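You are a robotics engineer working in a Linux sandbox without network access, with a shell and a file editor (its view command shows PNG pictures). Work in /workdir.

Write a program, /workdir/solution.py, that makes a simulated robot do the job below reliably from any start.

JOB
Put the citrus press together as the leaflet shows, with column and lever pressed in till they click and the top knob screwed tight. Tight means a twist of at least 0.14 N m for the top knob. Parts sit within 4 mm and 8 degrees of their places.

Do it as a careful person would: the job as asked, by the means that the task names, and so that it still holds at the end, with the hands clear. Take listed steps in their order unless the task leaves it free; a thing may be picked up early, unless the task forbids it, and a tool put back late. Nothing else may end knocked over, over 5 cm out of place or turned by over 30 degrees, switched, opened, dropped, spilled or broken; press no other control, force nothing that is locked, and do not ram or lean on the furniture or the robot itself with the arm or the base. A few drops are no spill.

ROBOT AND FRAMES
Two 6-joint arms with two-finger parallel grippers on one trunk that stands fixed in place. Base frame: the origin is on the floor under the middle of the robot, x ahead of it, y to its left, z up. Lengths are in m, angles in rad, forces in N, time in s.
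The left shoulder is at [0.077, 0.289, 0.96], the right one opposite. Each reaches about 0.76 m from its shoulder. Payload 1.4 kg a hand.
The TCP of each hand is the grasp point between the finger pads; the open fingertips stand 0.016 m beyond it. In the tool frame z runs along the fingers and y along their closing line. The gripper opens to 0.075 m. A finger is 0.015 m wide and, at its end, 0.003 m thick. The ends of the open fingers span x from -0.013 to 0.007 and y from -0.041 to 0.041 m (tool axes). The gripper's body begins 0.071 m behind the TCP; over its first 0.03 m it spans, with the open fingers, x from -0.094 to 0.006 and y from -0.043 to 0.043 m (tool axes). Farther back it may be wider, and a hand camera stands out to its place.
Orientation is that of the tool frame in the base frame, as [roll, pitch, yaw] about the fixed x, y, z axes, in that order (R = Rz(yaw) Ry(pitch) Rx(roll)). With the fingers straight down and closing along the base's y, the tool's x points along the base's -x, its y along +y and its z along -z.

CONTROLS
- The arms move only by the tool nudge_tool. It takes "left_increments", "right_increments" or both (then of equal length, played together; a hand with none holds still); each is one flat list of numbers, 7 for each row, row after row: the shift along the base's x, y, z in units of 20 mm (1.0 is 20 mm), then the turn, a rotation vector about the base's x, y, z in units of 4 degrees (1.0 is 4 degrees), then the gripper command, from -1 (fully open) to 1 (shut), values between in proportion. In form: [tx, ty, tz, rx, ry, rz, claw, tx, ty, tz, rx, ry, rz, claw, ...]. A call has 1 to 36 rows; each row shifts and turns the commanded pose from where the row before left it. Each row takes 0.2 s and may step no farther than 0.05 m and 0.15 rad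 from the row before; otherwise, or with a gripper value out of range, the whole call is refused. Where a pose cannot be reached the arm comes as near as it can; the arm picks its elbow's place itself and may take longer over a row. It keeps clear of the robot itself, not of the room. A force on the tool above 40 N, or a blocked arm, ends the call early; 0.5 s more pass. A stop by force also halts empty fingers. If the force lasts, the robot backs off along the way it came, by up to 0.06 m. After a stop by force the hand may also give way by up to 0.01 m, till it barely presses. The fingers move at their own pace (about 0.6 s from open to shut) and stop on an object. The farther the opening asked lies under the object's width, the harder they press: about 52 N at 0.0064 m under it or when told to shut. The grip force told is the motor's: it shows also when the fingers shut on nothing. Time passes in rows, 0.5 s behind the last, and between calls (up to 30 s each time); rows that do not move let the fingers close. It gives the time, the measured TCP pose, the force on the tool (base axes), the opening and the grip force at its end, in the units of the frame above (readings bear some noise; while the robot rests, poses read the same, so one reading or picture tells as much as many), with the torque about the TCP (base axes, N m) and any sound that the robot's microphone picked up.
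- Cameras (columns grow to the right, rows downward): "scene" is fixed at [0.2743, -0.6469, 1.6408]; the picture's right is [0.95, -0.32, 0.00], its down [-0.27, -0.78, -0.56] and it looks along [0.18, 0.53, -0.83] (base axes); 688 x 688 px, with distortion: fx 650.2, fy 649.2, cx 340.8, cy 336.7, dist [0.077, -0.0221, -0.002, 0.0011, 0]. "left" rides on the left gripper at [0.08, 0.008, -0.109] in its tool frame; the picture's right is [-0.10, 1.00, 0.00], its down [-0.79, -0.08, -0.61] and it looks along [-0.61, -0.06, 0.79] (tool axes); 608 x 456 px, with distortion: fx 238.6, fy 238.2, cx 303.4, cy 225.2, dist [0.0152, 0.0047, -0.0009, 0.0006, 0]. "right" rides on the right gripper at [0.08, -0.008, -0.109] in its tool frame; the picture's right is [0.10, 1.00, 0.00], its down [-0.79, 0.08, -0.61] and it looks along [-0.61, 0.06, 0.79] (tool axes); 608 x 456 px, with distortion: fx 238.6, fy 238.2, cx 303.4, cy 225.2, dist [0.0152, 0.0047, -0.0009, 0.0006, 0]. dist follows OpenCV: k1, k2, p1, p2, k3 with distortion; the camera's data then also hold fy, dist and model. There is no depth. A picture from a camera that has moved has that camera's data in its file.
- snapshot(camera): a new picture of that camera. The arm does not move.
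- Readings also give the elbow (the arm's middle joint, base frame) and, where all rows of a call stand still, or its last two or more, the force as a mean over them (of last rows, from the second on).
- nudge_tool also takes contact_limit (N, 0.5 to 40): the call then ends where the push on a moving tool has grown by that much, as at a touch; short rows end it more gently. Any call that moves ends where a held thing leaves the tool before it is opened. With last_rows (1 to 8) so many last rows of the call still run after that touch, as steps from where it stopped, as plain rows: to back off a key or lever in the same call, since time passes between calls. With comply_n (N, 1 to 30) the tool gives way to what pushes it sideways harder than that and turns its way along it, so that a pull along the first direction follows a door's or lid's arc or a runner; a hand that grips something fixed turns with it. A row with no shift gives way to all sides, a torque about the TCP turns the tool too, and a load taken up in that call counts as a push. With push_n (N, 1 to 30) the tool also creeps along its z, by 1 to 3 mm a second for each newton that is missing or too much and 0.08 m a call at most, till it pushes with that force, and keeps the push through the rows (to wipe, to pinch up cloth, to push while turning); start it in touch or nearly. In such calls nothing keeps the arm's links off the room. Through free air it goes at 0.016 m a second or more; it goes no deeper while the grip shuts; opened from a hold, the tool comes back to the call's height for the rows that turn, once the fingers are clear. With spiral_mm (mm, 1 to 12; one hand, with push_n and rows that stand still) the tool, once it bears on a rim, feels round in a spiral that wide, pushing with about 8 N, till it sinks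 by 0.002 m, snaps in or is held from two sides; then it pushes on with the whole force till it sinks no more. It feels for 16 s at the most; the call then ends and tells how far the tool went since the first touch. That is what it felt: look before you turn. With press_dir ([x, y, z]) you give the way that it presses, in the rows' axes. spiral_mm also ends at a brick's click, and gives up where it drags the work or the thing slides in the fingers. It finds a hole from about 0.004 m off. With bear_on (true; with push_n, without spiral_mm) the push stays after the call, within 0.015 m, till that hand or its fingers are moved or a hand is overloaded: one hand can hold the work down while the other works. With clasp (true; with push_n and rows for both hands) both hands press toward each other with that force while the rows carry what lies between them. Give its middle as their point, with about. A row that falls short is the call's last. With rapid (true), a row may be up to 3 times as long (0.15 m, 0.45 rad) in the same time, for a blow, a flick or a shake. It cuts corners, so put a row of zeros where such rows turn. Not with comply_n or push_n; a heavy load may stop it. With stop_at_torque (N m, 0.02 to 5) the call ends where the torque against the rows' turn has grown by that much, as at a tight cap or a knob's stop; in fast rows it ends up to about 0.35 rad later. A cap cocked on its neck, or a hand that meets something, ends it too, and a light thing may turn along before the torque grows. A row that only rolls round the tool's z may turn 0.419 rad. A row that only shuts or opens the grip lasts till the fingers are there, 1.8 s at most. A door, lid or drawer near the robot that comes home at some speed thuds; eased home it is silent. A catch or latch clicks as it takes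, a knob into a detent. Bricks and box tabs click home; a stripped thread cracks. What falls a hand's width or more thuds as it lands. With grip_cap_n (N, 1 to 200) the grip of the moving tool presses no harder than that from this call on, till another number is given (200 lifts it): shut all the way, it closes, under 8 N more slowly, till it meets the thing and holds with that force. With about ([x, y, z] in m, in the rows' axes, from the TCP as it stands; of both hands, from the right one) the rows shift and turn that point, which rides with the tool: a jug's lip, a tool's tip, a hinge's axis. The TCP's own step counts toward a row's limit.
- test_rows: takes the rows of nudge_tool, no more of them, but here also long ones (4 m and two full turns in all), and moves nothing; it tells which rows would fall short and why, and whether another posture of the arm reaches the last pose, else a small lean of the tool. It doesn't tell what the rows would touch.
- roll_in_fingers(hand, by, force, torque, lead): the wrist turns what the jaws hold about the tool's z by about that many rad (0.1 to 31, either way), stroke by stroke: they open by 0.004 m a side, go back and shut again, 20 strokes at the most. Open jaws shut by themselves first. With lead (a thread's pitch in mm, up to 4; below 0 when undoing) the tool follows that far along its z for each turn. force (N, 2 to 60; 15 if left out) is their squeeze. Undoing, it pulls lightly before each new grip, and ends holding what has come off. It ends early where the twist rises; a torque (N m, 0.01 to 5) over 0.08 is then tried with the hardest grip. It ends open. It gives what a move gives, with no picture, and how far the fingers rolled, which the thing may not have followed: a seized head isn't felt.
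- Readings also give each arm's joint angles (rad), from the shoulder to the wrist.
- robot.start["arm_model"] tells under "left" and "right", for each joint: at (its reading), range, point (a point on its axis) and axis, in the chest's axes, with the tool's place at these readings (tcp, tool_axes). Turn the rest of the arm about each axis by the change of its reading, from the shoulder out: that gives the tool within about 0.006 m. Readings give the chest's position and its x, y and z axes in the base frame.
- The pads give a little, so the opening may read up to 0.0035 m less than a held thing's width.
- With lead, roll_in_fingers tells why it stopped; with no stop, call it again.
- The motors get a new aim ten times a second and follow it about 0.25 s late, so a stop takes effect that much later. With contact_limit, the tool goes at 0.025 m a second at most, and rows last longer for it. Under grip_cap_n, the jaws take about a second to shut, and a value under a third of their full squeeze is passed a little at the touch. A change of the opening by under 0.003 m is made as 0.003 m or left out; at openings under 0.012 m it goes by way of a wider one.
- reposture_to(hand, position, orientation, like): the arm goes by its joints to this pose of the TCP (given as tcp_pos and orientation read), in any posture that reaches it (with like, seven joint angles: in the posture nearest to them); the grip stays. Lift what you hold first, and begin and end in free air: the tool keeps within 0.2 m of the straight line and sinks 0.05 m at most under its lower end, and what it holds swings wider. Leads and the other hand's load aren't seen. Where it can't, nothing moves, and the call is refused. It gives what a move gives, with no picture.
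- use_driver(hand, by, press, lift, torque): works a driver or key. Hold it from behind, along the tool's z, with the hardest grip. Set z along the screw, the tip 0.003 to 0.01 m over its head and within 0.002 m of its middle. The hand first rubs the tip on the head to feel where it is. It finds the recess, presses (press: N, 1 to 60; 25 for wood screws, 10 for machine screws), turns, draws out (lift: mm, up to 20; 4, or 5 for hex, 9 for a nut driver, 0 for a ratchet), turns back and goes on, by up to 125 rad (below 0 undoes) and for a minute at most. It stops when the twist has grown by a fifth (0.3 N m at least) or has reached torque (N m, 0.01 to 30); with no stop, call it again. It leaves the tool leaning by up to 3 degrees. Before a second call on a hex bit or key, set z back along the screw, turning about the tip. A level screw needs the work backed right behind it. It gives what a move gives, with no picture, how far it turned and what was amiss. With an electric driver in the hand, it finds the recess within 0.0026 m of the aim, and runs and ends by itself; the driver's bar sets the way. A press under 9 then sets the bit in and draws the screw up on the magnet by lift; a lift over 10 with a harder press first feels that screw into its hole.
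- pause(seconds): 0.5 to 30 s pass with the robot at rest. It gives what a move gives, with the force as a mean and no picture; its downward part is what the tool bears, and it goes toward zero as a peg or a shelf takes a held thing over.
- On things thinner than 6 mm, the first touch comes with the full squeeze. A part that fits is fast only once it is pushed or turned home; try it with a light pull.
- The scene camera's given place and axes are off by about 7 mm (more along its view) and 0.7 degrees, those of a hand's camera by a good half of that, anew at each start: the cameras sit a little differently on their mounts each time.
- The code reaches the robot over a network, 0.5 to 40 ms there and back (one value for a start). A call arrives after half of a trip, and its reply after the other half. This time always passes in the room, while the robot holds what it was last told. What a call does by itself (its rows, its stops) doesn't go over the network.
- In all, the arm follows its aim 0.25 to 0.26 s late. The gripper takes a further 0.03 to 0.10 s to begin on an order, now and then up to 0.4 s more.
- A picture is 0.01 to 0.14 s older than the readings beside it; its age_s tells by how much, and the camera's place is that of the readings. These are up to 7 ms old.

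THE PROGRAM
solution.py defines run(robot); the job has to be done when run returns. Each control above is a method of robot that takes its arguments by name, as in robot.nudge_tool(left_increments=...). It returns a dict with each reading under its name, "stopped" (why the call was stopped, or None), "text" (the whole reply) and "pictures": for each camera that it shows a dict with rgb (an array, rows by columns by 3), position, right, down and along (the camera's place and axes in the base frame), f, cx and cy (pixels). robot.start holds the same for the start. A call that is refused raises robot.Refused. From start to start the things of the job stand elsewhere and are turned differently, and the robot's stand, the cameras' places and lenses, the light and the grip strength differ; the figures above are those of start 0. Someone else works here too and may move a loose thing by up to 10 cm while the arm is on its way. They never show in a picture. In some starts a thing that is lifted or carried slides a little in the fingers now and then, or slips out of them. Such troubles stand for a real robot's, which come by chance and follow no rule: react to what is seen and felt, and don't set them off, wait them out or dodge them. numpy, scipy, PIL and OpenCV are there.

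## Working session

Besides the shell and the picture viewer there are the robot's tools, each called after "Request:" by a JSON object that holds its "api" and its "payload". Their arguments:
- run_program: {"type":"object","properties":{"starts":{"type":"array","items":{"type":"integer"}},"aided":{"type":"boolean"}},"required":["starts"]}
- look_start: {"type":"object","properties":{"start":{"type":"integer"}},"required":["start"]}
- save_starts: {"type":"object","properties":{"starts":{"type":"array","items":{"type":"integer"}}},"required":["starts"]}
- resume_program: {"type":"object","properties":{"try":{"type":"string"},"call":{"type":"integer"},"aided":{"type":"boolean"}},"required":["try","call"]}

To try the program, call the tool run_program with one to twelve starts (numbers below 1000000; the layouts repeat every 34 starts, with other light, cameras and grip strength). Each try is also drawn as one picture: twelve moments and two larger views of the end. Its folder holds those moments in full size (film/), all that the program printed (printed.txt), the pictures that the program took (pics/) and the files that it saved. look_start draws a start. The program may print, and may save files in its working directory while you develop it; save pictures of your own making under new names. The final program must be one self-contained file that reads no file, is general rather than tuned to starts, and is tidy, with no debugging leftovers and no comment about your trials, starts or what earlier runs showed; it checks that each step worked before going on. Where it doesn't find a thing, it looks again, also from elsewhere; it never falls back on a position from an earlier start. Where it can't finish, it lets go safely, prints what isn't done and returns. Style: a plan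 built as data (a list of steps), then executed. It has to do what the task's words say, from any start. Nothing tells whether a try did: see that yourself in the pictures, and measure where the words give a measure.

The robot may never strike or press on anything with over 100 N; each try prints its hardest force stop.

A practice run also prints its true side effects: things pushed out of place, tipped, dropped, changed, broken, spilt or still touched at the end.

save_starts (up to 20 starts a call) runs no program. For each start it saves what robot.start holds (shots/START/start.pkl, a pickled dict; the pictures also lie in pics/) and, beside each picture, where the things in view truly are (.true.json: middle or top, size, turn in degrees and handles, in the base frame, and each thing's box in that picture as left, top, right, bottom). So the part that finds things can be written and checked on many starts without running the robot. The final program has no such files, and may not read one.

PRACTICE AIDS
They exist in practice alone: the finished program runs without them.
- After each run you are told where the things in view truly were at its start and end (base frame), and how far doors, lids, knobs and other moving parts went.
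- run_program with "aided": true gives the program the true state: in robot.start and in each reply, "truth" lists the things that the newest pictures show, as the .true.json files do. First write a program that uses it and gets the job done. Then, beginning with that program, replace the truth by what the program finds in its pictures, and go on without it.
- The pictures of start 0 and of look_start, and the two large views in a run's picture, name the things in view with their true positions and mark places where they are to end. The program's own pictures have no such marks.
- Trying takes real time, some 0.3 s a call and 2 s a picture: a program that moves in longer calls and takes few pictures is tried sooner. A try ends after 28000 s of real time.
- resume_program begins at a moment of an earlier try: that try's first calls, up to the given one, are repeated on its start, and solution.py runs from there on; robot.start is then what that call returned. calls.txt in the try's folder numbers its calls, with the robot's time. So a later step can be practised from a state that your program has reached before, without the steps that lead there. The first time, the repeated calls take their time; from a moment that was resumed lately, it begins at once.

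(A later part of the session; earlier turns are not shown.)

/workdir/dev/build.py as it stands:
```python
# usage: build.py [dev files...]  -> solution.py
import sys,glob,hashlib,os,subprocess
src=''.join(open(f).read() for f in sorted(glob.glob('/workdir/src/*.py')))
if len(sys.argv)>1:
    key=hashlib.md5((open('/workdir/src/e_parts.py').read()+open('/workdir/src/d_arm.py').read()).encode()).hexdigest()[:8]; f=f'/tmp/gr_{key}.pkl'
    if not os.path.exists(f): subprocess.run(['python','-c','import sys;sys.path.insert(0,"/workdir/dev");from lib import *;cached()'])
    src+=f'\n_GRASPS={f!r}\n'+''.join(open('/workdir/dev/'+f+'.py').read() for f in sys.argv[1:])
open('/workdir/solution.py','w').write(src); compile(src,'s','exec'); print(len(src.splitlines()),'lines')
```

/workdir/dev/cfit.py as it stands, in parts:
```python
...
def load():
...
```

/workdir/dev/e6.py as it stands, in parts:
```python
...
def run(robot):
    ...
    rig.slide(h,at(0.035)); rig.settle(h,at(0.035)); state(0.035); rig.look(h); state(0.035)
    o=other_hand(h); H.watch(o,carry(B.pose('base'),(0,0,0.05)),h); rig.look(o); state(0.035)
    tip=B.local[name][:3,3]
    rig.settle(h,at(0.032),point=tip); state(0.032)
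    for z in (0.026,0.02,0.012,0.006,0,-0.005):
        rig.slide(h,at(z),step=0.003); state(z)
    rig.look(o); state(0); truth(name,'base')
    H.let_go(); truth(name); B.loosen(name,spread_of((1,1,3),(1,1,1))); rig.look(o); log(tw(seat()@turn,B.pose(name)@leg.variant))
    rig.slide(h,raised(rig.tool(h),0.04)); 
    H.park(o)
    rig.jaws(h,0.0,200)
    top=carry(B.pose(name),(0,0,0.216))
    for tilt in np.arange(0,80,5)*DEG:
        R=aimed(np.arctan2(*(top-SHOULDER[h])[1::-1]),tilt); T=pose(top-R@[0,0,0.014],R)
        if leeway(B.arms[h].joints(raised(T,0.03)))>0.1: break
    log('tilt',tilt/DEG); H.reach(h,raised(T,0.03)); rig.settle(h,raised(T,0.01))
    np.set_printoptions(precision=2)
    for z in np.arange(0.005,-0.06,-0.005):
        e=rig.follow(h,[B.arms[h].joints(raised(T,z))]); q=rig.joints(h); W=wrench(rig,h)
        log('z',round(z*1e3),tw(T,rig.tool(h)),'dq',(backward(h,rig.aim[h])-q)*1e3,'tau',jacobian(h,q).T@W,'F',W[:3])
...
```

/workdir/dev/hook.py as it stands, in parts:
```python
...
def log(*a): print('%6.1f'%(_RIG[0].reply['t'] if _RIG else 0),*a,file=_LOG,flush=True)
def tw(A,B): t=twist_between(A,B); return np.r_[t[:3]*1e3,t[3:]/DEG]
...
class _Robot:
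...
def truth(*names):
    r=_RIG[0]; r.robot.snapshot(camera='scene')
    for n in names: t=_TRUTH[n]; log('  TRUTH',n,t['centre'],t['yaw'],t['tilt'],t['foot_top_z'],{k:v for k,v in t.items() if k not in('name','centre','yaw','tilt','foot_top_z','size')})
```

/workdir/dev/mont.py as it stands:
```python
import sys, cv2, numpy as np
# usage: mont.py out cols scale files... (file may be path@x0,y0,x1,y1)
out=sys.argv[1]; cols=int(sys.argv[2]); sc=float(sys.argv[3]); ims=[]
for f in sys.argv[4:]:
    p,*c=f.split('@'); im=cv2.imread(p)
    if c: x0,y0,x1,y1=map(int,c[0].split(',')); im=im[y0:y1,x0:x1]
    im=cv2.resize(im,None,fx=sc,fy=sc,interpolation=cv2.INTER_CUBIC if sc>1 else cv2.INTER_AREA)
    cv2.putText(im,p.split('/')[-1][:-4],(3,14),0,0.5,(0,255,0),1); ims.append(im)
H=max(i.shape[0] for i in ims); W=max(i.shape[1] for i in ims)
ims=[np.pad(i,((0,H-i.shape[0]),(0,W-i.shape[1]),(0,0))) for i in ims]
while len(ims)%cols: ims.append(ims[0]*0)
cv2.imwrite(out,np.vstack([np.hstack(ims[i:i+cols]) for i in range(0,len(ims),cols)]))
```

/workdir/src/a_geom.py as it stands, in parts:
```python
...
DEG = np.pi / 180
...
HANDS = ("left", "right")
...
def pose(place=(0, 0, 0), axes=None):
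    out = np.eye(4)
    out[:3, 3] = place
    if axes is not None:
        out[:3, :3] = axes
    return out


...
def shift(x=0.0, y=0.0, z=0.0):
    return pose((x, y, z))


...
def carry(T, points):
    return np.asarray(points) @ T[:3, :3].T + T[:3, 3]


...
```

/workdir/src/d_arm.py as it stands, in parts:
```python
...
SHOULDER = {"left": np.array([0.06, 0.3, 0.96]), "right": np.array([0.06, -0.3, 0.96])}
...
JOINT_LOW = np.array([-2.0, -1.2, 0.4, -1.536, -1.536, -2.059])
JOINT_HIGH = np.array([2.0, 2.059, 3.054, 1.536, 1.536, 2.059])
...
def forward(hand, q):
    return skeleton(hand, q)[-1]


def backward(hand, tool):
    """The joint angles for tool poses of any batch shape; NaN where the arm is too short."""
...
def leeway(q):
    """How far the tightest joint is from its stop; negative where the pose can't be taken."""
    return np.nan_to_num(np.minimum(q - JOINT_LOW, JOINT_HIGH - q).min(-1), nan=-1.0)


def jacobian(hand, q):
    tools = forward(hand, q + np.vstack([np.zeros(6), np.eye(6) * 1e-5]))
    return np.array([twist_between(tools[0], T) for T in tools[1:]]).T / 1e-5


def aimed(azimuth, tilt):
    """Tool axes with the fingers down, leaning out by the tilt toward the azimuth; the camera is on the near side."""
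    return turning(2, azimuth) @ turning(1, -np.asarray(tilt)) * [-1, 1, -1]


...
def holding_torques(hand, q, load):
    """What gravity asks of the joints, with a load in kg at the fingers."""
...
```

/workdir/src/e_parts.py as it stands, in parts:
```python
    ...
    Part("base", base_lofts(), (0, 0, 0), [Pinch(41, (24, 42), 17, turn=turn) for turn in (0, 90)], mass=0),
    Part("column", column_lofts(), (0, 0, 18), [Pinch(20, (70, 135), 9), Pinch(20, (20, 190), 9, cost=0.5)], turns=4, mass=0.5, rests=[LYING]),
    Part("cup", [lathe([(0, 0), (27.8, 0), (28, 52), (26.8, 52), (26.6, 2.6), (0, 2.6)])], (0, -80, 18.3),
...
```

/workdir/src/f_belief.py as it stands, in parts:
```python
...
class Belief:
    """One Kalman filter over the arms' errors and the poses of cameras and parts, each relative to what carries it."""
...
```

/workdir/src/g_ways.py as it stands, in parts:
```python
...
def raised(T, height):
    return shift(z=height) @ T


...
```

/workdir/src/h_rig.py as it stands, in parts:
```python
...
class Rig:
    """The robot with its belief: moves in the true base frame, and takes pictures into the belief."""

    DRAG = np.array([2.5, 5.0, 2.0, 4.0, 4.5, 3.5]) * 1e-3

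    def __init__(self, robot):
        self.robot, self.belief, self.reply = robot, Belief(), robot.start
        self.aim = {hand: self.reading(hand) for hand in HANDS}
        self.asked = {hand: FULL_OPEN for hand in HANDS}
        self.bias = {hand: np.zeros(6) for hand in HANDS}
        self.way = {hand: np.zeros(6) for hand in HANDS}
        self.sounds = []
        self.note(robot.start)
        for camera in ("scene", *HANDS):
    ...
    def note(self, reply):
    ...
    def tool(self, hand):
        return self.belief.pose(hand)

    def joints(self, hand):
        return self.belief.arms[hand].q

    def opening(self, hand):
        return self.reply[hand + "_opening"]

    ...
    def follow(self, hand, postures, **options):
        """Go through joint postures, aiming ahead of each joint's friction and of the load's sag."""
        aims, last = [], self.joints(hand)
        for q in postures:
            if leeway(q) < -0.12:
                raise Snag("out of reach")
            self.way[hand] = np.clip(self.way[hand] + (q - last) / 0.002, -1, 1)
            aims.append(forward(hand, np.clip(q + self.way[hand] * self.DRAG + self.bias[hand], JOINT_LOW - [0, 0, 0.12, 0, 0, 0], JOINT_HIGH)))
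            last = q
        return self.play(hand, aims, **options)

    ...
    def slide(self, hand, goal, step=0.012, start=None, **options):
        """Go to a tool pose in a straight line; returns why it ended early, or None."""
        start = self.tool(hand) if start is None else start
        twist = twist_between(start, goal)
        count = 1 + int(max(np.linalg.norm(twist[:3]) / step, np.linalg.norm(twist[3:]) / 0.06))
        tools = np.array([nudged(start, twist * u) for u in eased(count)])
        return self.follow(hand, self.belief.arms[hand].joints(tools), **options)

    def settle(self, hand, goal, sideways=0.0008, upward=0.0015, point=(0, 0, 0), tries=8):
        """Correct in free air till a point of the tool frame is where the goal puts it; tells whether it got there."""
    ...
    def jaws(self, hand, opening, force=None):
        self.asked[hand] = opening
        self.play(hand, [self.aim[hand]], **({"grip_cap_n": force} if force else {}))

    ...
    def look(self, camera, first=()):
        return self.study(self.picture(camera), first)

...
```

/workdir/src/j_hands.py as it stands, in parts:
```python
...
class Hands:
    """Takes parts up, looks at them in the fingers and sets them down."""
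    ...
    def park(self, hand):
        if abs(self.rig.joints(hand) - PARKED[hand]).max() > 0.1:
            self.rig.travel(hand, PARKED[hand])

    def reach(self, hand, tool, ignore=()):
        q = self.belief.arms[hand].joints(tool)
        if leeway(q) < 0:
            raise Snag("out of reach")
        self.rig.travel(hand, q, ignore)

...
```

```bash
cd /workdir; python - <<'E'
s=open('src/h_rig.py').read()
s=s.replace("""    DRAG = np.array([2.5, 5.0, 2.0, 4.0, 4.5, 3.5]) * 1e-3
""","""    DRAG = np.array([2.5, 5.0, 2.0, 4.0, 4.5, 3.5]) * 1e-3
    STIFFNESS = np.array([80.0, 80.0, 70.0, 14.0, 12.0, 12.0])
""")
s=s.replace("""            aims.append(forward(hand, np.clip(q + self.way[hand] * self.DRAG + self.bias[hand], JOINT_LOW - [0, 0, 0.12, 0, 0, 0], JOINT_HIGH)))
""","""            weight = holding_torques(hand, q, self.belief.arms[hand].load) - holding_torques(hand, q, 0.0)
            ahead = self.way[hand] * self.DRAG + self.bias[hand] - weight / self.STIFFNESS
            aims.append(forward(hand, np.clip(q + ahead, JOINT_LOW - [0, 0, 0.12, 0, 0, 0], JOINT_HIGH)))
""")
open('src/h_rig.py','w').write(s)
s=open('src/e_parts.py').read()
s=s.replace("turns=4, mass=0.5,","turns=4, mass=0.23,")
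open('src/e_parts.py','w').write(s)
s=open('dev/hook.py').read()
s+='''
def checkpoint(tag,**more):
    r=_RIG[0]; r.note(r.robot.pause(seconds=0.5))
    d={k:v for k,v in r.__dict__.items() if k not in('robot','reply','belief')}
    b=r.belief.__dict__|{'arms':{h:a.__dict__ for h,a in r.belief.arms.items()}}
    pickle.dump((d,b,_N[0],dict(_TRUTH),more),open(f'cp_{_N[0]}.pkl','wb')); log('CHECKPOINT',tag,_N[0])
def restore(robot,path):
    d,b,_N[0],t,more=pickle.load(open(path,'rb')); _TRUTH.update(t)
    r=Rig.__new__(Rig); r.__dict__.update(d); r.robot=_Robot(robot); r.belief=B=Belief(); arms=b.pop('arms'); B.__dict__.update(b)
    for h in HANDS: B.arms[h].__dict__.update(arms[h])
    r.note(robot.start); _RIG[:]=[r]; return r,more
def wrench(rig,h):
    r=rig.reply; return np.r_[r[h+'_wrist_force'],r[h+'_moment']]
'''
open('dev/hook.py','w').write(s)
s=open('dev/e6.py').read()
s=s[s.index('def run'):]
s=s.replace("    rig.slide(h,raised(rig.tool(h),0.04)); \n    H.park(o)\n    rig.jaws(h,0.0,200)\n","    rig.slide(h,rig.tool(h)@shift(z=-0.05)); \n    H.park(o)\n    rig.jaws(h,0.0,200); checkpoint('before press')\n")
open('dev/e6.py','w').write(s)
E
python dev/build.py hook aid e6
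```

```text
1578 lines
```

Request:
{"api": "run_program", "payload": {"starts": [8], "aided": true}}

```text
start 8: the program ran to its end; ended at 96 s after 64 calls; force stops 0; side effects: none; picture: runs/013_start8/film.png
truly, at the start (base frame, m): press base middle [0.465, -0.072, 0.762], turned -84.0 degrees; juice cup middle [0.301, -0.059, 0.766], turned -102.0 degrees; square spacer middle [0.401, 0.043, 0.76], turned -80.0 degrees; ring arm middle [0.521, 0.15, 0.753], turned 179.0 degrees; juice funnel middle [0.417, -0.22, 0.761], turned -123.0 degrees; strainer cone middle [0.324, -0.391, 0.76], turned -95.0 degrees; return spring middle [0.28, 0.136, 0.764], turned -78.0 degrees; press head middle [0.457, -0.392, 0.762], turned 165.0 degrees; rubber buffer middle [0.61, 0.256, 0.748], turned -74.0 degrees; square column middle [0.337, 0.16, 0.75], turned 91.0 degrees; top knob middle [0.556, -0.226, 0.752], turned 46.0 degrees; press lever middle [0.653, -0.321, 0.751], turned 179.0 degrees
truly, at the end (base frame, m): press base middle [0.465, -0.072, 0.762], turned -84.0 degrees; juice cup middle [0.301, -0.059, 0.766], turned -102.0 degrees; square spacer middle [0.401, 0.043, 0.76], turned -80.0 degrees; ring arm middle [0.521, 0.15, 0.753], turned 179.0 degrees; juice funnel middle [0.417, -0.22, 0.761], turned -123.0 degrees; strainer cone middle [0.324, -0.391, 0.76], turned -95.0 degrees; return spring middle [0.28, 0.136, 0.764], turned -78.0 degrees; press head middle [0.457, -0.392, 0.762], turned 165.0 degrees; rubber buffer middle [0.61, 0.256, 0.748], turned -74.0 degrees; square column middle [0.519, -0.065, 0.867], turned 7.0 degrees; top knob middle [0.556, -0.226, 0.752], turned 46.0 degrees; press lever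 middle [0.653, -0.321, 0.751], turned 179.0 degrees; press leaflet middle [0.817, -0.061, 0.873], turned -88.0 degrees
```

```bash
cd /workdir; tail -n +11 $(ls -d runs/* | tail -1)/log.txt | cut -c1-230; tail -5 $(ls -d runs/* | tail -1)/calls.txt | cut -c1-200
```

```text
  31.7 leg left 0.7561933862777983 True [  0.  -19.  108.8] 0.2861671447753906
  38.5  look 13 left rin:0.83/2.1 bas:0.82/0.7 col:0.59/0.7 spr:0.50/0.5
  40.0  look 15 left rin:0.76/3.2 col:0.57/1.0 bas:0.79/1.5 spr:0.58/0.6
  44.0  look 19 left rin:0.83/1.1 bas:0.82/0.7 spr:0.57/0.4 col:0.73/1.6
  44.0 opening 0.0197 inhand [ 0.1  2.4 -1.8  1.5  0.3 -0.1] [ 1.   0.4 -3.   0.  -0.1 -0.1]
  44.0 leg left 0.10611225971836946 True
  51.2  look 21 left col:0.82/2.6 bas:0.79/1.6 lev:0.61/2.3 kno:0.72/1.3
  51.2   z 45 off [-0.8 -1.9 40.8  0.   0.7 -0.8] sd [1.6 0.4 0.7 0.2 1.1 0.7] F [ 1.6 -1.1 -1.3  0.1  0.1  0. ]
  58.0   z 35 off [-0.1 -1.  36.2 -0.1 -0.  -0.1] sd [1.6 0.5 0.8 0.2 1.1 0.7] F [ 3.5 -5.  -2.8  0.1  0.1 -0. ]
  58.0  look 31 left col:0.80/1.2 bas:0.70/2.3 lev:0.58/1.6 kno:0.74/0.3
  58.0   z 35 off [ 0.4  0.1 35.8  0.   0.5 -0. ] sd [1.3 0.3 0.6 0.2 0.8 0.7] F [ 3.5 -5.  -2.8  0.1  0.1 -0. ]
  64.0  look 33 right bas:0.73/1.6 fun:0.57/0.9 cup:0.69/2.2 col:0.55/5.2 rin:0.72/2.2 spa:0.49/0.6 spr:0.49/0.5 buf:0.74/0.4
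  64.0   z 35 off [ 0.3  0.6 35.6  0.4 -2.3 -0.4] sd [0.4 0.3 0.3 0.2 0.2 0.5] F [-0.9  0.5 -2.   0.   0.   0. ]
  67.3   z 32 off [ 0.6 -0.  30.8 -0.2  0.1  0.3] sd [0.6 0.5 0.5 0.2 0.2 0.5] F [ 4.4 -4.6 -3.3 -0.   0.   0. ]
  68.2   z 26 off [ 1.5  0.3 26.  -0.3 -0.5  0.3] sd [0.6 0.5 0.5 0.2 0.2 0.5] F [ 3.6 -6.6 -0.9  0.   0.2 -0. ]
  69.2   z 20 off [-0.4 -1.2 22.5 -0.2 -0.1 -0.2] sd [0.6 0.5 0.5 0.2 0.2 0.5] F [ 1.1 -0.3 -1.8 -0.1  0.1  0. ]
  70.5   z 12 off [ 0.3  0.3 14.8 -0.2 -0.1 -0.1] sd [0.6 0.6 0.5 0.2 0.2 0.5] F [-0.2 -0.5 -2.1  0.   0.1  0. ]
  71.7   z 6 off [ 0.5  0.   7.3 -0.2 -0.2 -0. ] sd [0.6 0.6 0.6 0.2 0.2 0.5] F [-0.1  0.1 -2.3  0.   0.1  0. ]
  72.8   z 0 off [ 0.8 -0.1  2.8 -0.5 -0.3  0.1] sd [0.6 0.6 0.6 0.2 0.2 0.5] F [-0.7  0.5 -1.7  0.1  0.1  0. ]
  73.9   z -5 off [ 0.8 -1.1  0.8 -0.4 -0.5  0. ] sd [0.6 0.6 0.6 0.2 0.2 0.5] F [-0.4 -1.3 -0.8  0.   0.2 -0. ]
  73.9  look 44 right bas:0.73/0.6 fun:0.56/1.0 cup:0.68/1.1 col:0.48/1.4 rin:0.58/0.5 spa:0.50/0.6 spr:0.52/0.5 buf:0.76/0.3
  73.9   z 0 off [ 0.9 -1.   0.6 -0.4 -0.3 -0.4] sd [0.4 0.6 0.5 0.2 0.2 0.4] F [-0.4 -1.3 -0.8  0.   0.2 -0. ]
  73.9   TRUTH column [0.519, -0.066, 0.867] 7.0 0 [0.759, 0.975] {}
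  73.9   TRUTH base [0.465, -0.072, 0.762] -84.0 0 [0.74, 0.785] {}
  75.2   TRUTH column [0.519, -0.066, 0.867] 7.0 0 [0.759, 0.975] {}
  75.2  look 48 right bas:0.72/0.5 fun:0.59/0.8 cup:0.70/0.8 rin:0.60/0.5 spa:0.50/0.6 col:0.49/1.0 spr:0.52/0.4 buf:0.75/0.3
  75.2 [ 0.8 -1.4  0.7  0.3 -0.2 -1.1]
  84.5 CHECKPOINT before press 52
  84.5 tilt 45.0
  92.3 z 5 [ 1.32 -0.85  8.67 -0.44 -0.6   0.03] dq [-0.76 -2.37  2.06  3.95 -0.64  0.5 ] tau [ 0.18 -1.04 -1.22 -0.84  0.07  0.07] F [ 2.5 -1.5  2. ]
  93.0 z 0 [ 1.86 -2.    7.08 -0.84 -1.08 -0.08] dq [-0.2   2.31  1.4  10.92  0.42 -0.17] tau [ 0.13 -1.03 -1.42 -1.06  0.06 -0.01] F [ 3.2 -2.3  2. ]
  93.7 z -5 [ 4.42 -3.99  5.98 -1.6  -2.   -0.09] dq [ 0.32 16.73 -2.71 31.61  2.   -1.18] tau [-0.25 -0.8  -0.53 -0.2  -0.08 -0.01] F [-0.4 -0.2  1.3]
  94.5 z -10 [ 7.14 -4.3   5.8  -2.04 -2.67  0.11] dq [-1.13 17.22  7.46 42.98  2.38 -1.73] tau [-0.38 -2.05 -2.21 -1.37 -0.1  -0.04] F [ 3.  -3.2  3.8]
  94.5   TRUTH column [0.521, -0.067, 0.867] 7.0 1 [0.759, 0.976] {}
  94.5 t: 94.5
left_tcp_pos: [0.5262, -0.0625, 0.9803]
left_orientation: [3.119, 0.791, 2.454]
left_wrist_force: [3.0, -3.2, 3.8]
left_moment: [0.02, 0.02, 0.02]
left_opening: 0.0
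left_grasp_force: 39.4
left_joint angles: [0.663, 0.749, 0.0, 0.955, 0.648, 1.578, -0.017]
left_elbow: [0.2171, 0.177, 1.153]
right_tcp_pos: [0.2188, -0.3582, 1.0444]
right_orientation: [3.141, 0.296, 2.789]
right_wrist_force: [0.2, -0.2, 0.4]
right_moment: [0.0, 0.0, 0.03]
right_opening: 0.0751
right_grasp_force: 0.1
right_joint angles: [-0.353, -0.45, 0.0, 1.899, 1.396, 1.571, 0.0]
right_elbow: [-0.0291, -0.267, 1.1981]
left joints allow a turn about the tool's z of: [2.094, -2.094]
chest position: [0.0, -0.0, 0.9601]
chest axes: [[1.0, 0.0, 0.0001], [0.0, 1.0, 0.0], [-0.0001, 0.0, 1.0]]
  95.8   TRUTH column [0.519, -0.066, 0.867] 7.0 1 [0.759, 0.975] {}
60 93.7 s nudge_tool
61 94.5 s nudge_tool
62 94.5 s snapshot
63 95.8 s nudge_tool
64 95.9 s snapshot
```

```bash
cd /workdir; cat > dev/e7.py <<'E'
def run(robot):
    rig,_=restore(robot,'/workdir/runs/013_start8/cp_52.pkl'); B=rig.belief; H=Hands(rig); name='column'
    H.park('left'); h='right'
    top=carry(B.pose(name),(0,0,0.2035))
    for tilt in np.arange(10,80,5)*DEG:
        R=aimed(np.arctan2(*(top-SHOULDER[h])[1::-1]),tilt); T=pose(top+[0,0,0.008]-R@[0,0,0.009],R)
        if leeway(B.arms[h].joints(raised(T,0.03)))>0.1: break
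    rig.jaws(h,0.025)
    log('tilt',tilt/DEG); H.reach(h,raised(T,0.03)); rig.look(h); rig.slide(h,T); rig.settle(h,T); rig.jaws(h,0,200); log(rig.opening(h)); rig.look(h)
    np.set_printoptions(precision=2)
    for F in np.arange(0,46,3):
        B.arms[h].load=-F/9.81
        e=rig.follow(h,[B.arms[h].joints(T)]*2); q=rig.joints(h); W=wrench(rig,h)
        log('F',F,tw(T,rig.tool(h)),'dq',(backward(h,rig.aim[h])-q)*1e3,'tau',jacobian(h,q).T@W,'F',W[:3])
        if F%6==0: rig.look(h); truth(name); log(tw(T,rig.tool(h)),B.arms[h].errors[6:12]*1e3)
        if e or rig.sounds or np.linalg.norm(tw(T,rig.tool(h))[:2])>10: break
    truth(name); log(rig.reply['text'])
    for f in (F/2,0): B.arms[h].load=-f/9.81; rig.follow(h,[B.arms[h].joints(T)]*3)
    rig.jaws(h,0.03); rig.slide(h,raised(T,0.04)); truth(name)
E
python dev/build.py hook aid e7
```

```text
1560 lines
```

Request:
{"api": "resume_program", "payload": {"try": "013_start8", "call": 52, "aided": true}}

```text
start 8: the program ran to its end; ended at 108 s after 20 calls; force stops 0; side effects: none; picture: runs/014_start8/film.png
truly, at the start (base frame, m): press base middle [0.465, -0.072, 0.762], turned -84.0 degrees; juice cup middle [0.301, -0.059, 0.766], turned -102.0 degrees; square spacer middle [0.401, 0.043, 0.76], turned -80.0 degrees; ring arm middle [0.521, 0.15, 0.753], turned 179.0 degrees; juice funnel middle [0.417, -0.22, 0.761], turned -123.0 degrees; strainer cone middle [0.324, -0.391, 0.76], turned -95.0 degrees; return spring middle [0.28, 0.136, 0.764], turned -78.0 degrees; press head middle [0.457, -0.392, 0.762], turned 165.0 degrees; rubber buffer middle [0.61, 0.256, 0.748], turned -74.0 degrees; square column middle [0.337, 0.16, 0.75], turned 91.0 degrees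; top knob middle [0.556, -0.226, 0.752], turned 46.0 degrees; press lever middle [0.653, -0.321, 0.751], turned 179.0 degrees
truly, at the end (base frame, m): press base middle [0.465, -0.072, 0.762], turned -84.0 degrees; juice cup middle [0.301, -0.059, 0.766], turned -102.0 degrees; square spacer middle [0.401, 0.043, 0.76], turned -80.0 degrees; ring arm middle [0.521, 0.15, 0.753], turned 179.0 degrees; juice funnel middle [0.417, -0.22, 0.761], turned -123.0 degrees; strainer cone middle [0.324, -0.391, 0.76], turned -95.0 degrees; return spring middle [0.28, 0.136, 0.764], turned -78.0 degrees; press head middle [0.457, -0.392, 0.762], turned 165.0 degrees; rubber buffer middle [0.61, 0.256, 0.748], turned -74.0 degrees; square column middle [0.519, -0.066, 0.866], turned 9.0 degrees; top knob middle [0.556, -0.226, 0.752], turned 46.0 degrees; press lever middle [0.653, -0.321, 0.751], turned 179.0 degrees; press leaflet middle [0.817, -0.061, 0.873], turned -88.0 degrees
```

```bash
cd /workdir; cat $(ls -d runs/* | tail -1)/log.txt | cut -c1-230
```

```text
  92.2 tilt 25.0
  96.4  look 56 right bas:0.73/0.7 col:0.50/1.8 rin:0.75/0.8 lev:0.40/1.7 buf:0.58/0.4
 101.6   REPLY 62 {'heard': 'snap'}
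 102.6 0.0067
 102.6  look 63 right bas:0.72/1.3 col:0.49/2.8 rin:0.75/0.8 lev:0.47/1.0 buf:0.62/0.5
 103.6 F 0 [ 2.54  1.9  10.38  1.1  -1.61 -0.3 ] dq [ -0.74  16.87  14.88  11.99   1.14 -10.52] tau [ 0.14 -0.34  0.4   0.72  0.01  0.06] F [-3.2 -1.2  0.4]
 103.6  look 65 right bas:0.61/1.9 col!:0.32/3.0 rin:0.73/1.4 lev!:0.33/1.1 buf:0.58/0.5
 103.6   TRUTH column [0.519, -0.066, 0.866] 9.0 0 [0.758, 0.974] {}
 103.6 [ 2.53  2.29 10.55  1.12 -1.54 -0.28] [0.   0.45 0.02 6.45 7.34 0.  ]
 103.6   TRUTH column [0.519, -0.066, 0.866] 9.0 0 [0.758, 0.974] {}
 103.6 t: 103.6
left_tcp_pos: [0.2196, 0.3602, 1.044]
left_orientation: [3.135, 0.305, -2.793]
left_wrist_force: [0.8, -0.1, 0.3]
left_moment: [0.02, 0.0, -0.02]
left_opening: 0.0
left_grasp_force: 38.8
left_joint angles: [-0.354, -0.452, 0.0, 1.902, 1.386, 1.576, -0.005]
left_elbow: [-0.0301, 0.267, 1.1969]
right_tcp_pos: [0.52, -0.0615, 0.9924]
right_orientation: [3.136, 0.518, -2.675]
right_wrist_force: [-3.2, -1.2, 0.4]
right_moment: [-0.01, -0.04, -0.07]
right_opening: 0.0067
right_grasp_force: 50.8
right_joint angles: [0.478, 0.717, 0.0, 0.838, 1.07, 1.571, 0.01]
right_elbow: [0.232, -0.211, 1.159]
right joints allow a turn about the tool's z of: [2.094, -2.094]
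chest position: [0.0, -0.0, 0.9601]
chest axes: [[1.0, 0.0, 0.0], [0.0, 1.0, 0.0], [0.0, 0.0, 1.0]]
 108.4   TRUTH column [0.519, -0.066, 0.866] 9.0 0 [0.758, 0.974] {}
```

```bash
cd /workdir; ls runs/014_start8/o runs/014_start8/pics; cat runs/014_start8/calls.txt | tail -22; python dev/mont.py v/a.png 2 0.75 runs/014_start8/o/0056_right.jpg runs/014_start8/o/0063_right.jpg runs/013_start8/o/0031_left.jpg runs/013_start8/o/0033_right.jpg
```

```text
runs/014_start8/o:
0056_right.jpg
0056_right.pkl
0063_right.jpg
0063_right.pkl
0065_right.jpg
0065_right.pkl

runs/014_start8/pics:
071_right.json
071_right.png
079_right.json
079_right.png
081_right.json
081_right.png
082_scene.json
082_scene.png
083_scene.json
083_scene.png
088_scene.json
088_scene.png
51 83.5 s nudge_tool
52 84.5 s pause
53 91.1 s nudge_tool
54 92.2 s nudge_tool
55 96.4 s nudge_tool
56 96.4 s snapshot
57 98.4 s nudge_tool
58 99.1 s nudge_tool
59 100.2 s nudge_tool
60 100.9 s nudge_tool
61 101.6 s nudge_tool
62 102.6 s nudge_tool
63 102.6 s snapshot
64 103.6 s nudge_tool
65 103.7 s snapshot
66 103.8 s snapshot
67 103.8 s snapshot
68 105.0 s nudge_tool
69 106.1 s nudge_tool
70 107.0 s nudge_tool
71 108.4 s nudge_tool
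72 108.4 s snapshot
```

View /workdir/v/a.png

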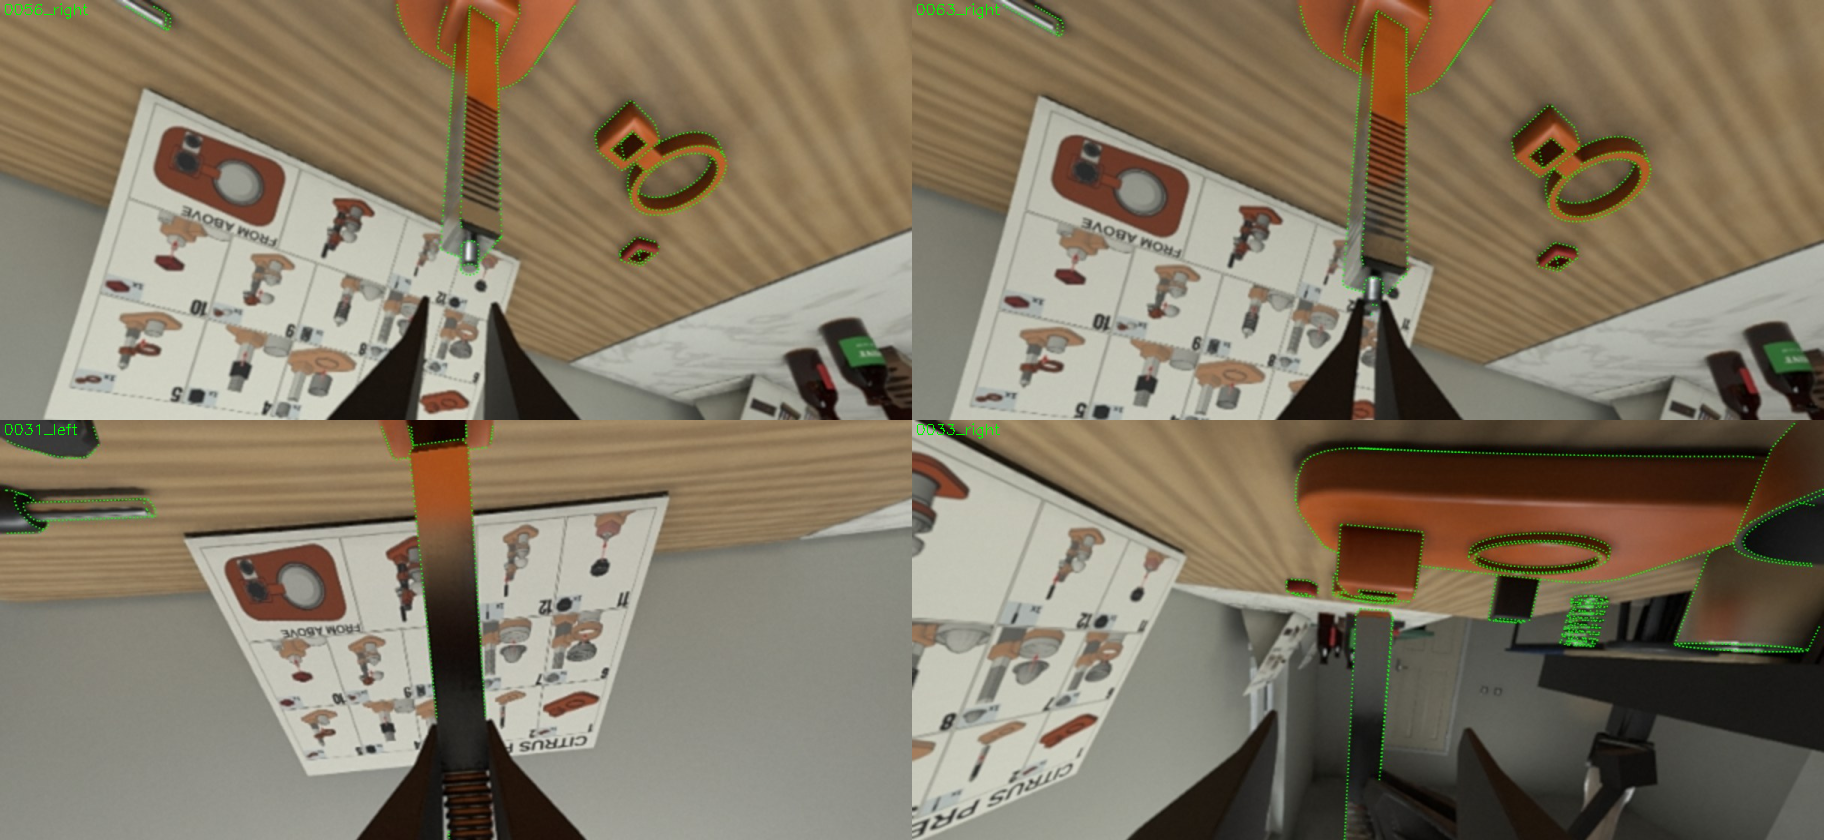

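```bash
cd /workdir; sed -i 's/top+\[0,0,0.008\]/top+[0,0,0.012]/; s/np.arange(0,46,3)/np.arange(0,46,2)/; s/if e or rig.sounds or/if e or F>24 or/' dev/e7.py; python dev/build.py hook aid e7; python dev/mont.py v/a.png 3 4 runs/014_start8/pics/071_right.png@270,40,370,200 runs/013_start8/pics/$(ls runs/013_start8/pics | grep right.png | sed -n 4p)@250,140,350,300 runs/013_start8/pics/$(ls runs/013_start8/pics | grep right.png | sed -n 6p)@250,140,350,300
```

```text
1560 lines
```

Request:
{"api": "resume_program", "payload": {"try": "013_start8", "call": 52, "aided": true}}

```text
start 8: the program crashed; ended at 123 s after 43 calls; force stops 0; side effects: none; picture: runs/015_start8/film.png
truly, at the start (base frame, m): press base middle [0.465, -0.072, 0.762], turned -84.0 degrees; juice cup middle [0.301, -0.059, 0.766], turned -102.0 degrees; square spacer middle [0.401, 0.043, 0.76], turned -80.0 degrees; ring arm middle [0.521, 0.15, 0.753], turned 179.0 degrees; juice funnel middle [0.417, -0.22, 0.761], turned -123.0 degrees; strainer cone middle [0.324, -0.391, 0.76], turned -95.0 degrees; return spring middle [0.28, 0.136, 0.764], turned -78.0 degrees; press head middle [0.457, -0.392, 0.762], turned 165.0 degrees; rubber buffer middle [0.61, 0.256, 0.748], turned -74.0 degrees; square column middle [0.337, 0.16, 0.75], turned 91.0 degrees; top knob middle [0.556, -0.226, 0.752], turned 46.0 degrees; press lever middle [0.653, -0.321, 0.751], turned 179.0 degrees
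truly, at the end (base frame, m): press base middle [0.465, -0.072, 0.762], turned -84.0 degrees; juice cup middle [0.301, -0.059, 0.766], turned -102.0 degrees; square spacer middle [0.401, 0.043, 0.76], turned -80.0 degrees; ring arm middle [0.521, 0.15, 0.753], turned 179.0 degrees; juice funnel middle [0.417, -0.22, 0.761], turned -123.0 degrees; strainer cone middle [0.324, -0.391, 0.76], turned -95.0 degrees; press head middle [0.457, -0.392, 0.762], turned 165.0 degrees; rubber buffer middle [0.61, 0.256, 0.748], turned -74.0 degrees; square column middle [0.519, -0.066, 0.866], turned 7.0 degrees; top knob middle [0.556, -0.226, 0.752], turned 46.0 degrees; press lever middle [0.653, -0.321, 0.751], turned 179.0 degrees; press leaflet middle [0.817, -0.061, 0.873], turned -88.0 degrees
Traceback (most recent call last):
  File "solution.py", line 1560, in run
    rig.jaws(h,0.03); rig.slide(h,raised(T,0.04)); truth(name)
                      ~~~~~~~~~^^^^^^^^^^^^^^^^^^
  File "solution.py", line 1300, in slide
    return self.follow(hand, self.belief.arms[hand].joints(tools), **options)
           ~~~~~~~~~~~^^^^^^^^^^^^^^^^^^^^^^^^^^^^^^^^^^^^^^^^^^^^^^^^^^^^^^^
  File "solution.py", line 1271, in follow
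    raise Snag("out of reach")
<run_path>.Snag: out of reach
```

```bash
cd /workdir; grep -v "^left\|^right\|^chest" $(ls -d runs/* | tail -1)/log.txt | cut -c1-230
```

```text
  92.1 tilt 25.0
  96.3  look 56 right bas:0.74/0.7 col:0.52/1.8 rin:0.76/0.7 lev:0.45/1.7 buf:0.59/0.4
 105.4 0.0067
 105.4  look 67 right bas:0.72/2.0 col:0.48/2.7 rin:0.76/1.0 lev:0.54/2.0 buf:0.63/0.3
 106.5 F 0 [ 0.29  0.12  1.16  0.12 -0.01 -0.07] dq [ -1.21 -10.79  19.1   -9.79   0.79  -0.78] tau [ 0.15 -0.33 -0.23 -0.07  0.04 -0.  ] F [0.  0.3 0.7]
 106.5  look 69 right bas:0.57/2.4 col!:0.29/3.3 rin:0.70/1.8 lev:0.55/0.9 buf:0.60/0.7
 106.5   TRUTH column [0.52, -0.067, 0.867] 7.0 0 [0.759, 0.975] {}
 106.5 [ 0.35  0.54  1.51  0.16  0.05 -0.03] [0.   0.49 0.06 7.01 6.92 0.  ]
 107.6 F 2 [-0.39  0.33  0.71  0.34 -0.08  0.02] dq [-0.8  11.17  8.87 13.21 -8.09 -2.91] tau [ 0.34 -0.13  1.4   1.83  0.06  0.03] F [-7.6 -3.1 -0.4]
 108.5 F 4 [ 0.6   0.51  0.52  0.22 -0.05  0.08] dq [  0.16  24.69  28.87  23.84 -10.42  -1.44] tau [-0.17 -2.9  -2.02 -0.6  -0.02  0.  ] F [1.1 0.2 6.1]
 109.5 F 6 [ 0.71  0.61  0.34  0.2  -0.03 -0.03] dq [ 0.88 31.97 43.72 33.09 -9.37 -2.23] tau [-0.15 -3.78 -2.77 -0.98 -0.03 -0.  ] F [2.  0.7 7.9]
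 109.5  look 74 right bas:0.71/1.2 col:0.37/3.0 rin:0.76/0.8 lev:0.58/1.2 buf:0.64/0.2
 109.5   TRUTH column [0.52, -0.067, 0.867] 7.0 0 [0.759, 0.975] {}
 109.5 [ 0.28  1.08  1.02  0.21 -0.04  0.  ] [0.   0.83 0.19 5.39 6.92 0.  ]
 110.6 F 8 [ 0.26  0.37  0.62  0.35 -0.08  0.05] dq [  0.77  45.12  42.07  43.67 -12.09  -2.22] tau [ 0.03 -3.31 -1.46  0.35  0.09  0.07] F [-3.2 -1.5  6.5]
 111.5 F 10 [ 0.43  0.95  0.6   0.39 -0.17  0.05] dq [  1.53  66.96  46.3   61.57 -11.65  -3.05] tau [ 0.23 -6.97 -5.13 -1.79  0.15  0.04] F [ 3.4  2.2 14.7]
 112.4 F 12 [ 0.5   0.73  0.58  0.49 -0.23  0.07] dq [  2.85  82.5   49.04  75.94 -13.02  -2.33] tau [ 0.03 -6.96 -4.64 -1.21  0.09  0.05] F [ 1.   0.6 14.3]
 112.4  look 79 right bas:0.72/1.3 col:0.42/1.8 rin:0.74/0.7 lev:0.61/0.4 buf:0.63/0.2
 112.4   TRUTH column [0.52, -0.067, 0.867] 7.0 1 [0.759, 0.975] {}
 112.4 [ 0.28  0.69  0.49  0.44 -0.21  0.05] [0.   0.83 0.07 4.77 6.78 0.  ]
 112.4   REPLY 81 {'heard': 'snap'}
 113.5 F 14 [-0.77  2.49 -0.83  0.22 -0.03  0.17] dq [-1.36 90.61 61.06 81.86 -9.43 -4.55] tau [ 0.55 -6.18 -3.39 -0.22  0.1   0.06] F [-3.3 -0.4 12.2]
 114.5 F 16 [-0.66  2.25 -0.86  0.28  0.1   0.16] dq [ -4.69 100.48  74.5   88.   -11.54  -4.4 ] tau [ 0.72 -8.19 -4.74 -0.57  0.17  0.07] F [-3.   0.1 16.4]
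 115.5 F 18 [-0.63  2.01 -1.1   0.18  0.08  0.17] dq [ -4.82 112.95  82.32  98.01  -9.95  -3.65] tau [ 0.86 -9.35 -6.07 -1.46  0.17  0.08] F [-0.2  1.9 19. ]
 115.5  look 84 right bas:0.65/2.6 col:0.48/1.1 rin:0.72/1.8 lev:0.48/1.6 buf:0.62/0.5
 115.5   TRUTH column [0.519, -0.066, 0.866] 7.0 0 [0.758, 0.974] {}
 115.5 [-0.53  2.13  0.01  0.24 -0.05  0.2 ] [0.   1.01 0.39 4.65 6.74 0.  ]
 116.6 F 20 [-1.38  1.89 -1.45  0.16  0.24  0.22] dq [ -4.94 126.15  88.72 105.33 -11.14  -3.32] tau [  0.49 -10.05  -5.86  -0.7    0.04  -0.03] F [-2.8 -0.4 20.4]
 117.6 F 22 [-1.74  1.95 -2.04  0.07  0.41  0.22] dq [ -5.4  135.95 100.34 111.06 -10.95  -3.75] tau [  0.49 -10.78  -5.98  -0.44   0.11  -0.01] F [-4.7 -1.4 21.4]
 118.5 F 24 [-1.84  2.12 -2.46  0.22  0.23  0.24] dq [ -5.51 153.99  93.53 132.11 -11.9   -3.86] tau [  0.75 -11.28  -6.57  -0.79   0.18   0.06] F [-3.5 -0.1 22.8]
 118.5  look 89 right bas:0.38/1.3 col!:0.28/2.8 rin:0.35/4.3 lev!:0.27/0.3 buf:0.39/1.7
 118.5   TRUTH column [0.519, -0.066, 0.866] 7.0 0 [0.758, 0.974] {}
 118.5 [-1.89  1.99 -1.36  0.35  0.1   0.1 ] [0.   1.16 0.6  4.16 6.54 0.  ]
 119.6 F 26 [-1.6   2.24 -5.6   0.16  0.6   0.23] dq [ -4.86 161.53 101.99 140.26 -13.61  -4.25] tau [  0.74 -12.41  -7.33  -1.     0.22   0.09] F [-3.1  0.1 25.1]
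 119.6   TRUTH column [0.519, -0.066, 0.866] 7.0 0 [0.758, 0.974] {}
 119.6 t: 119.6
```

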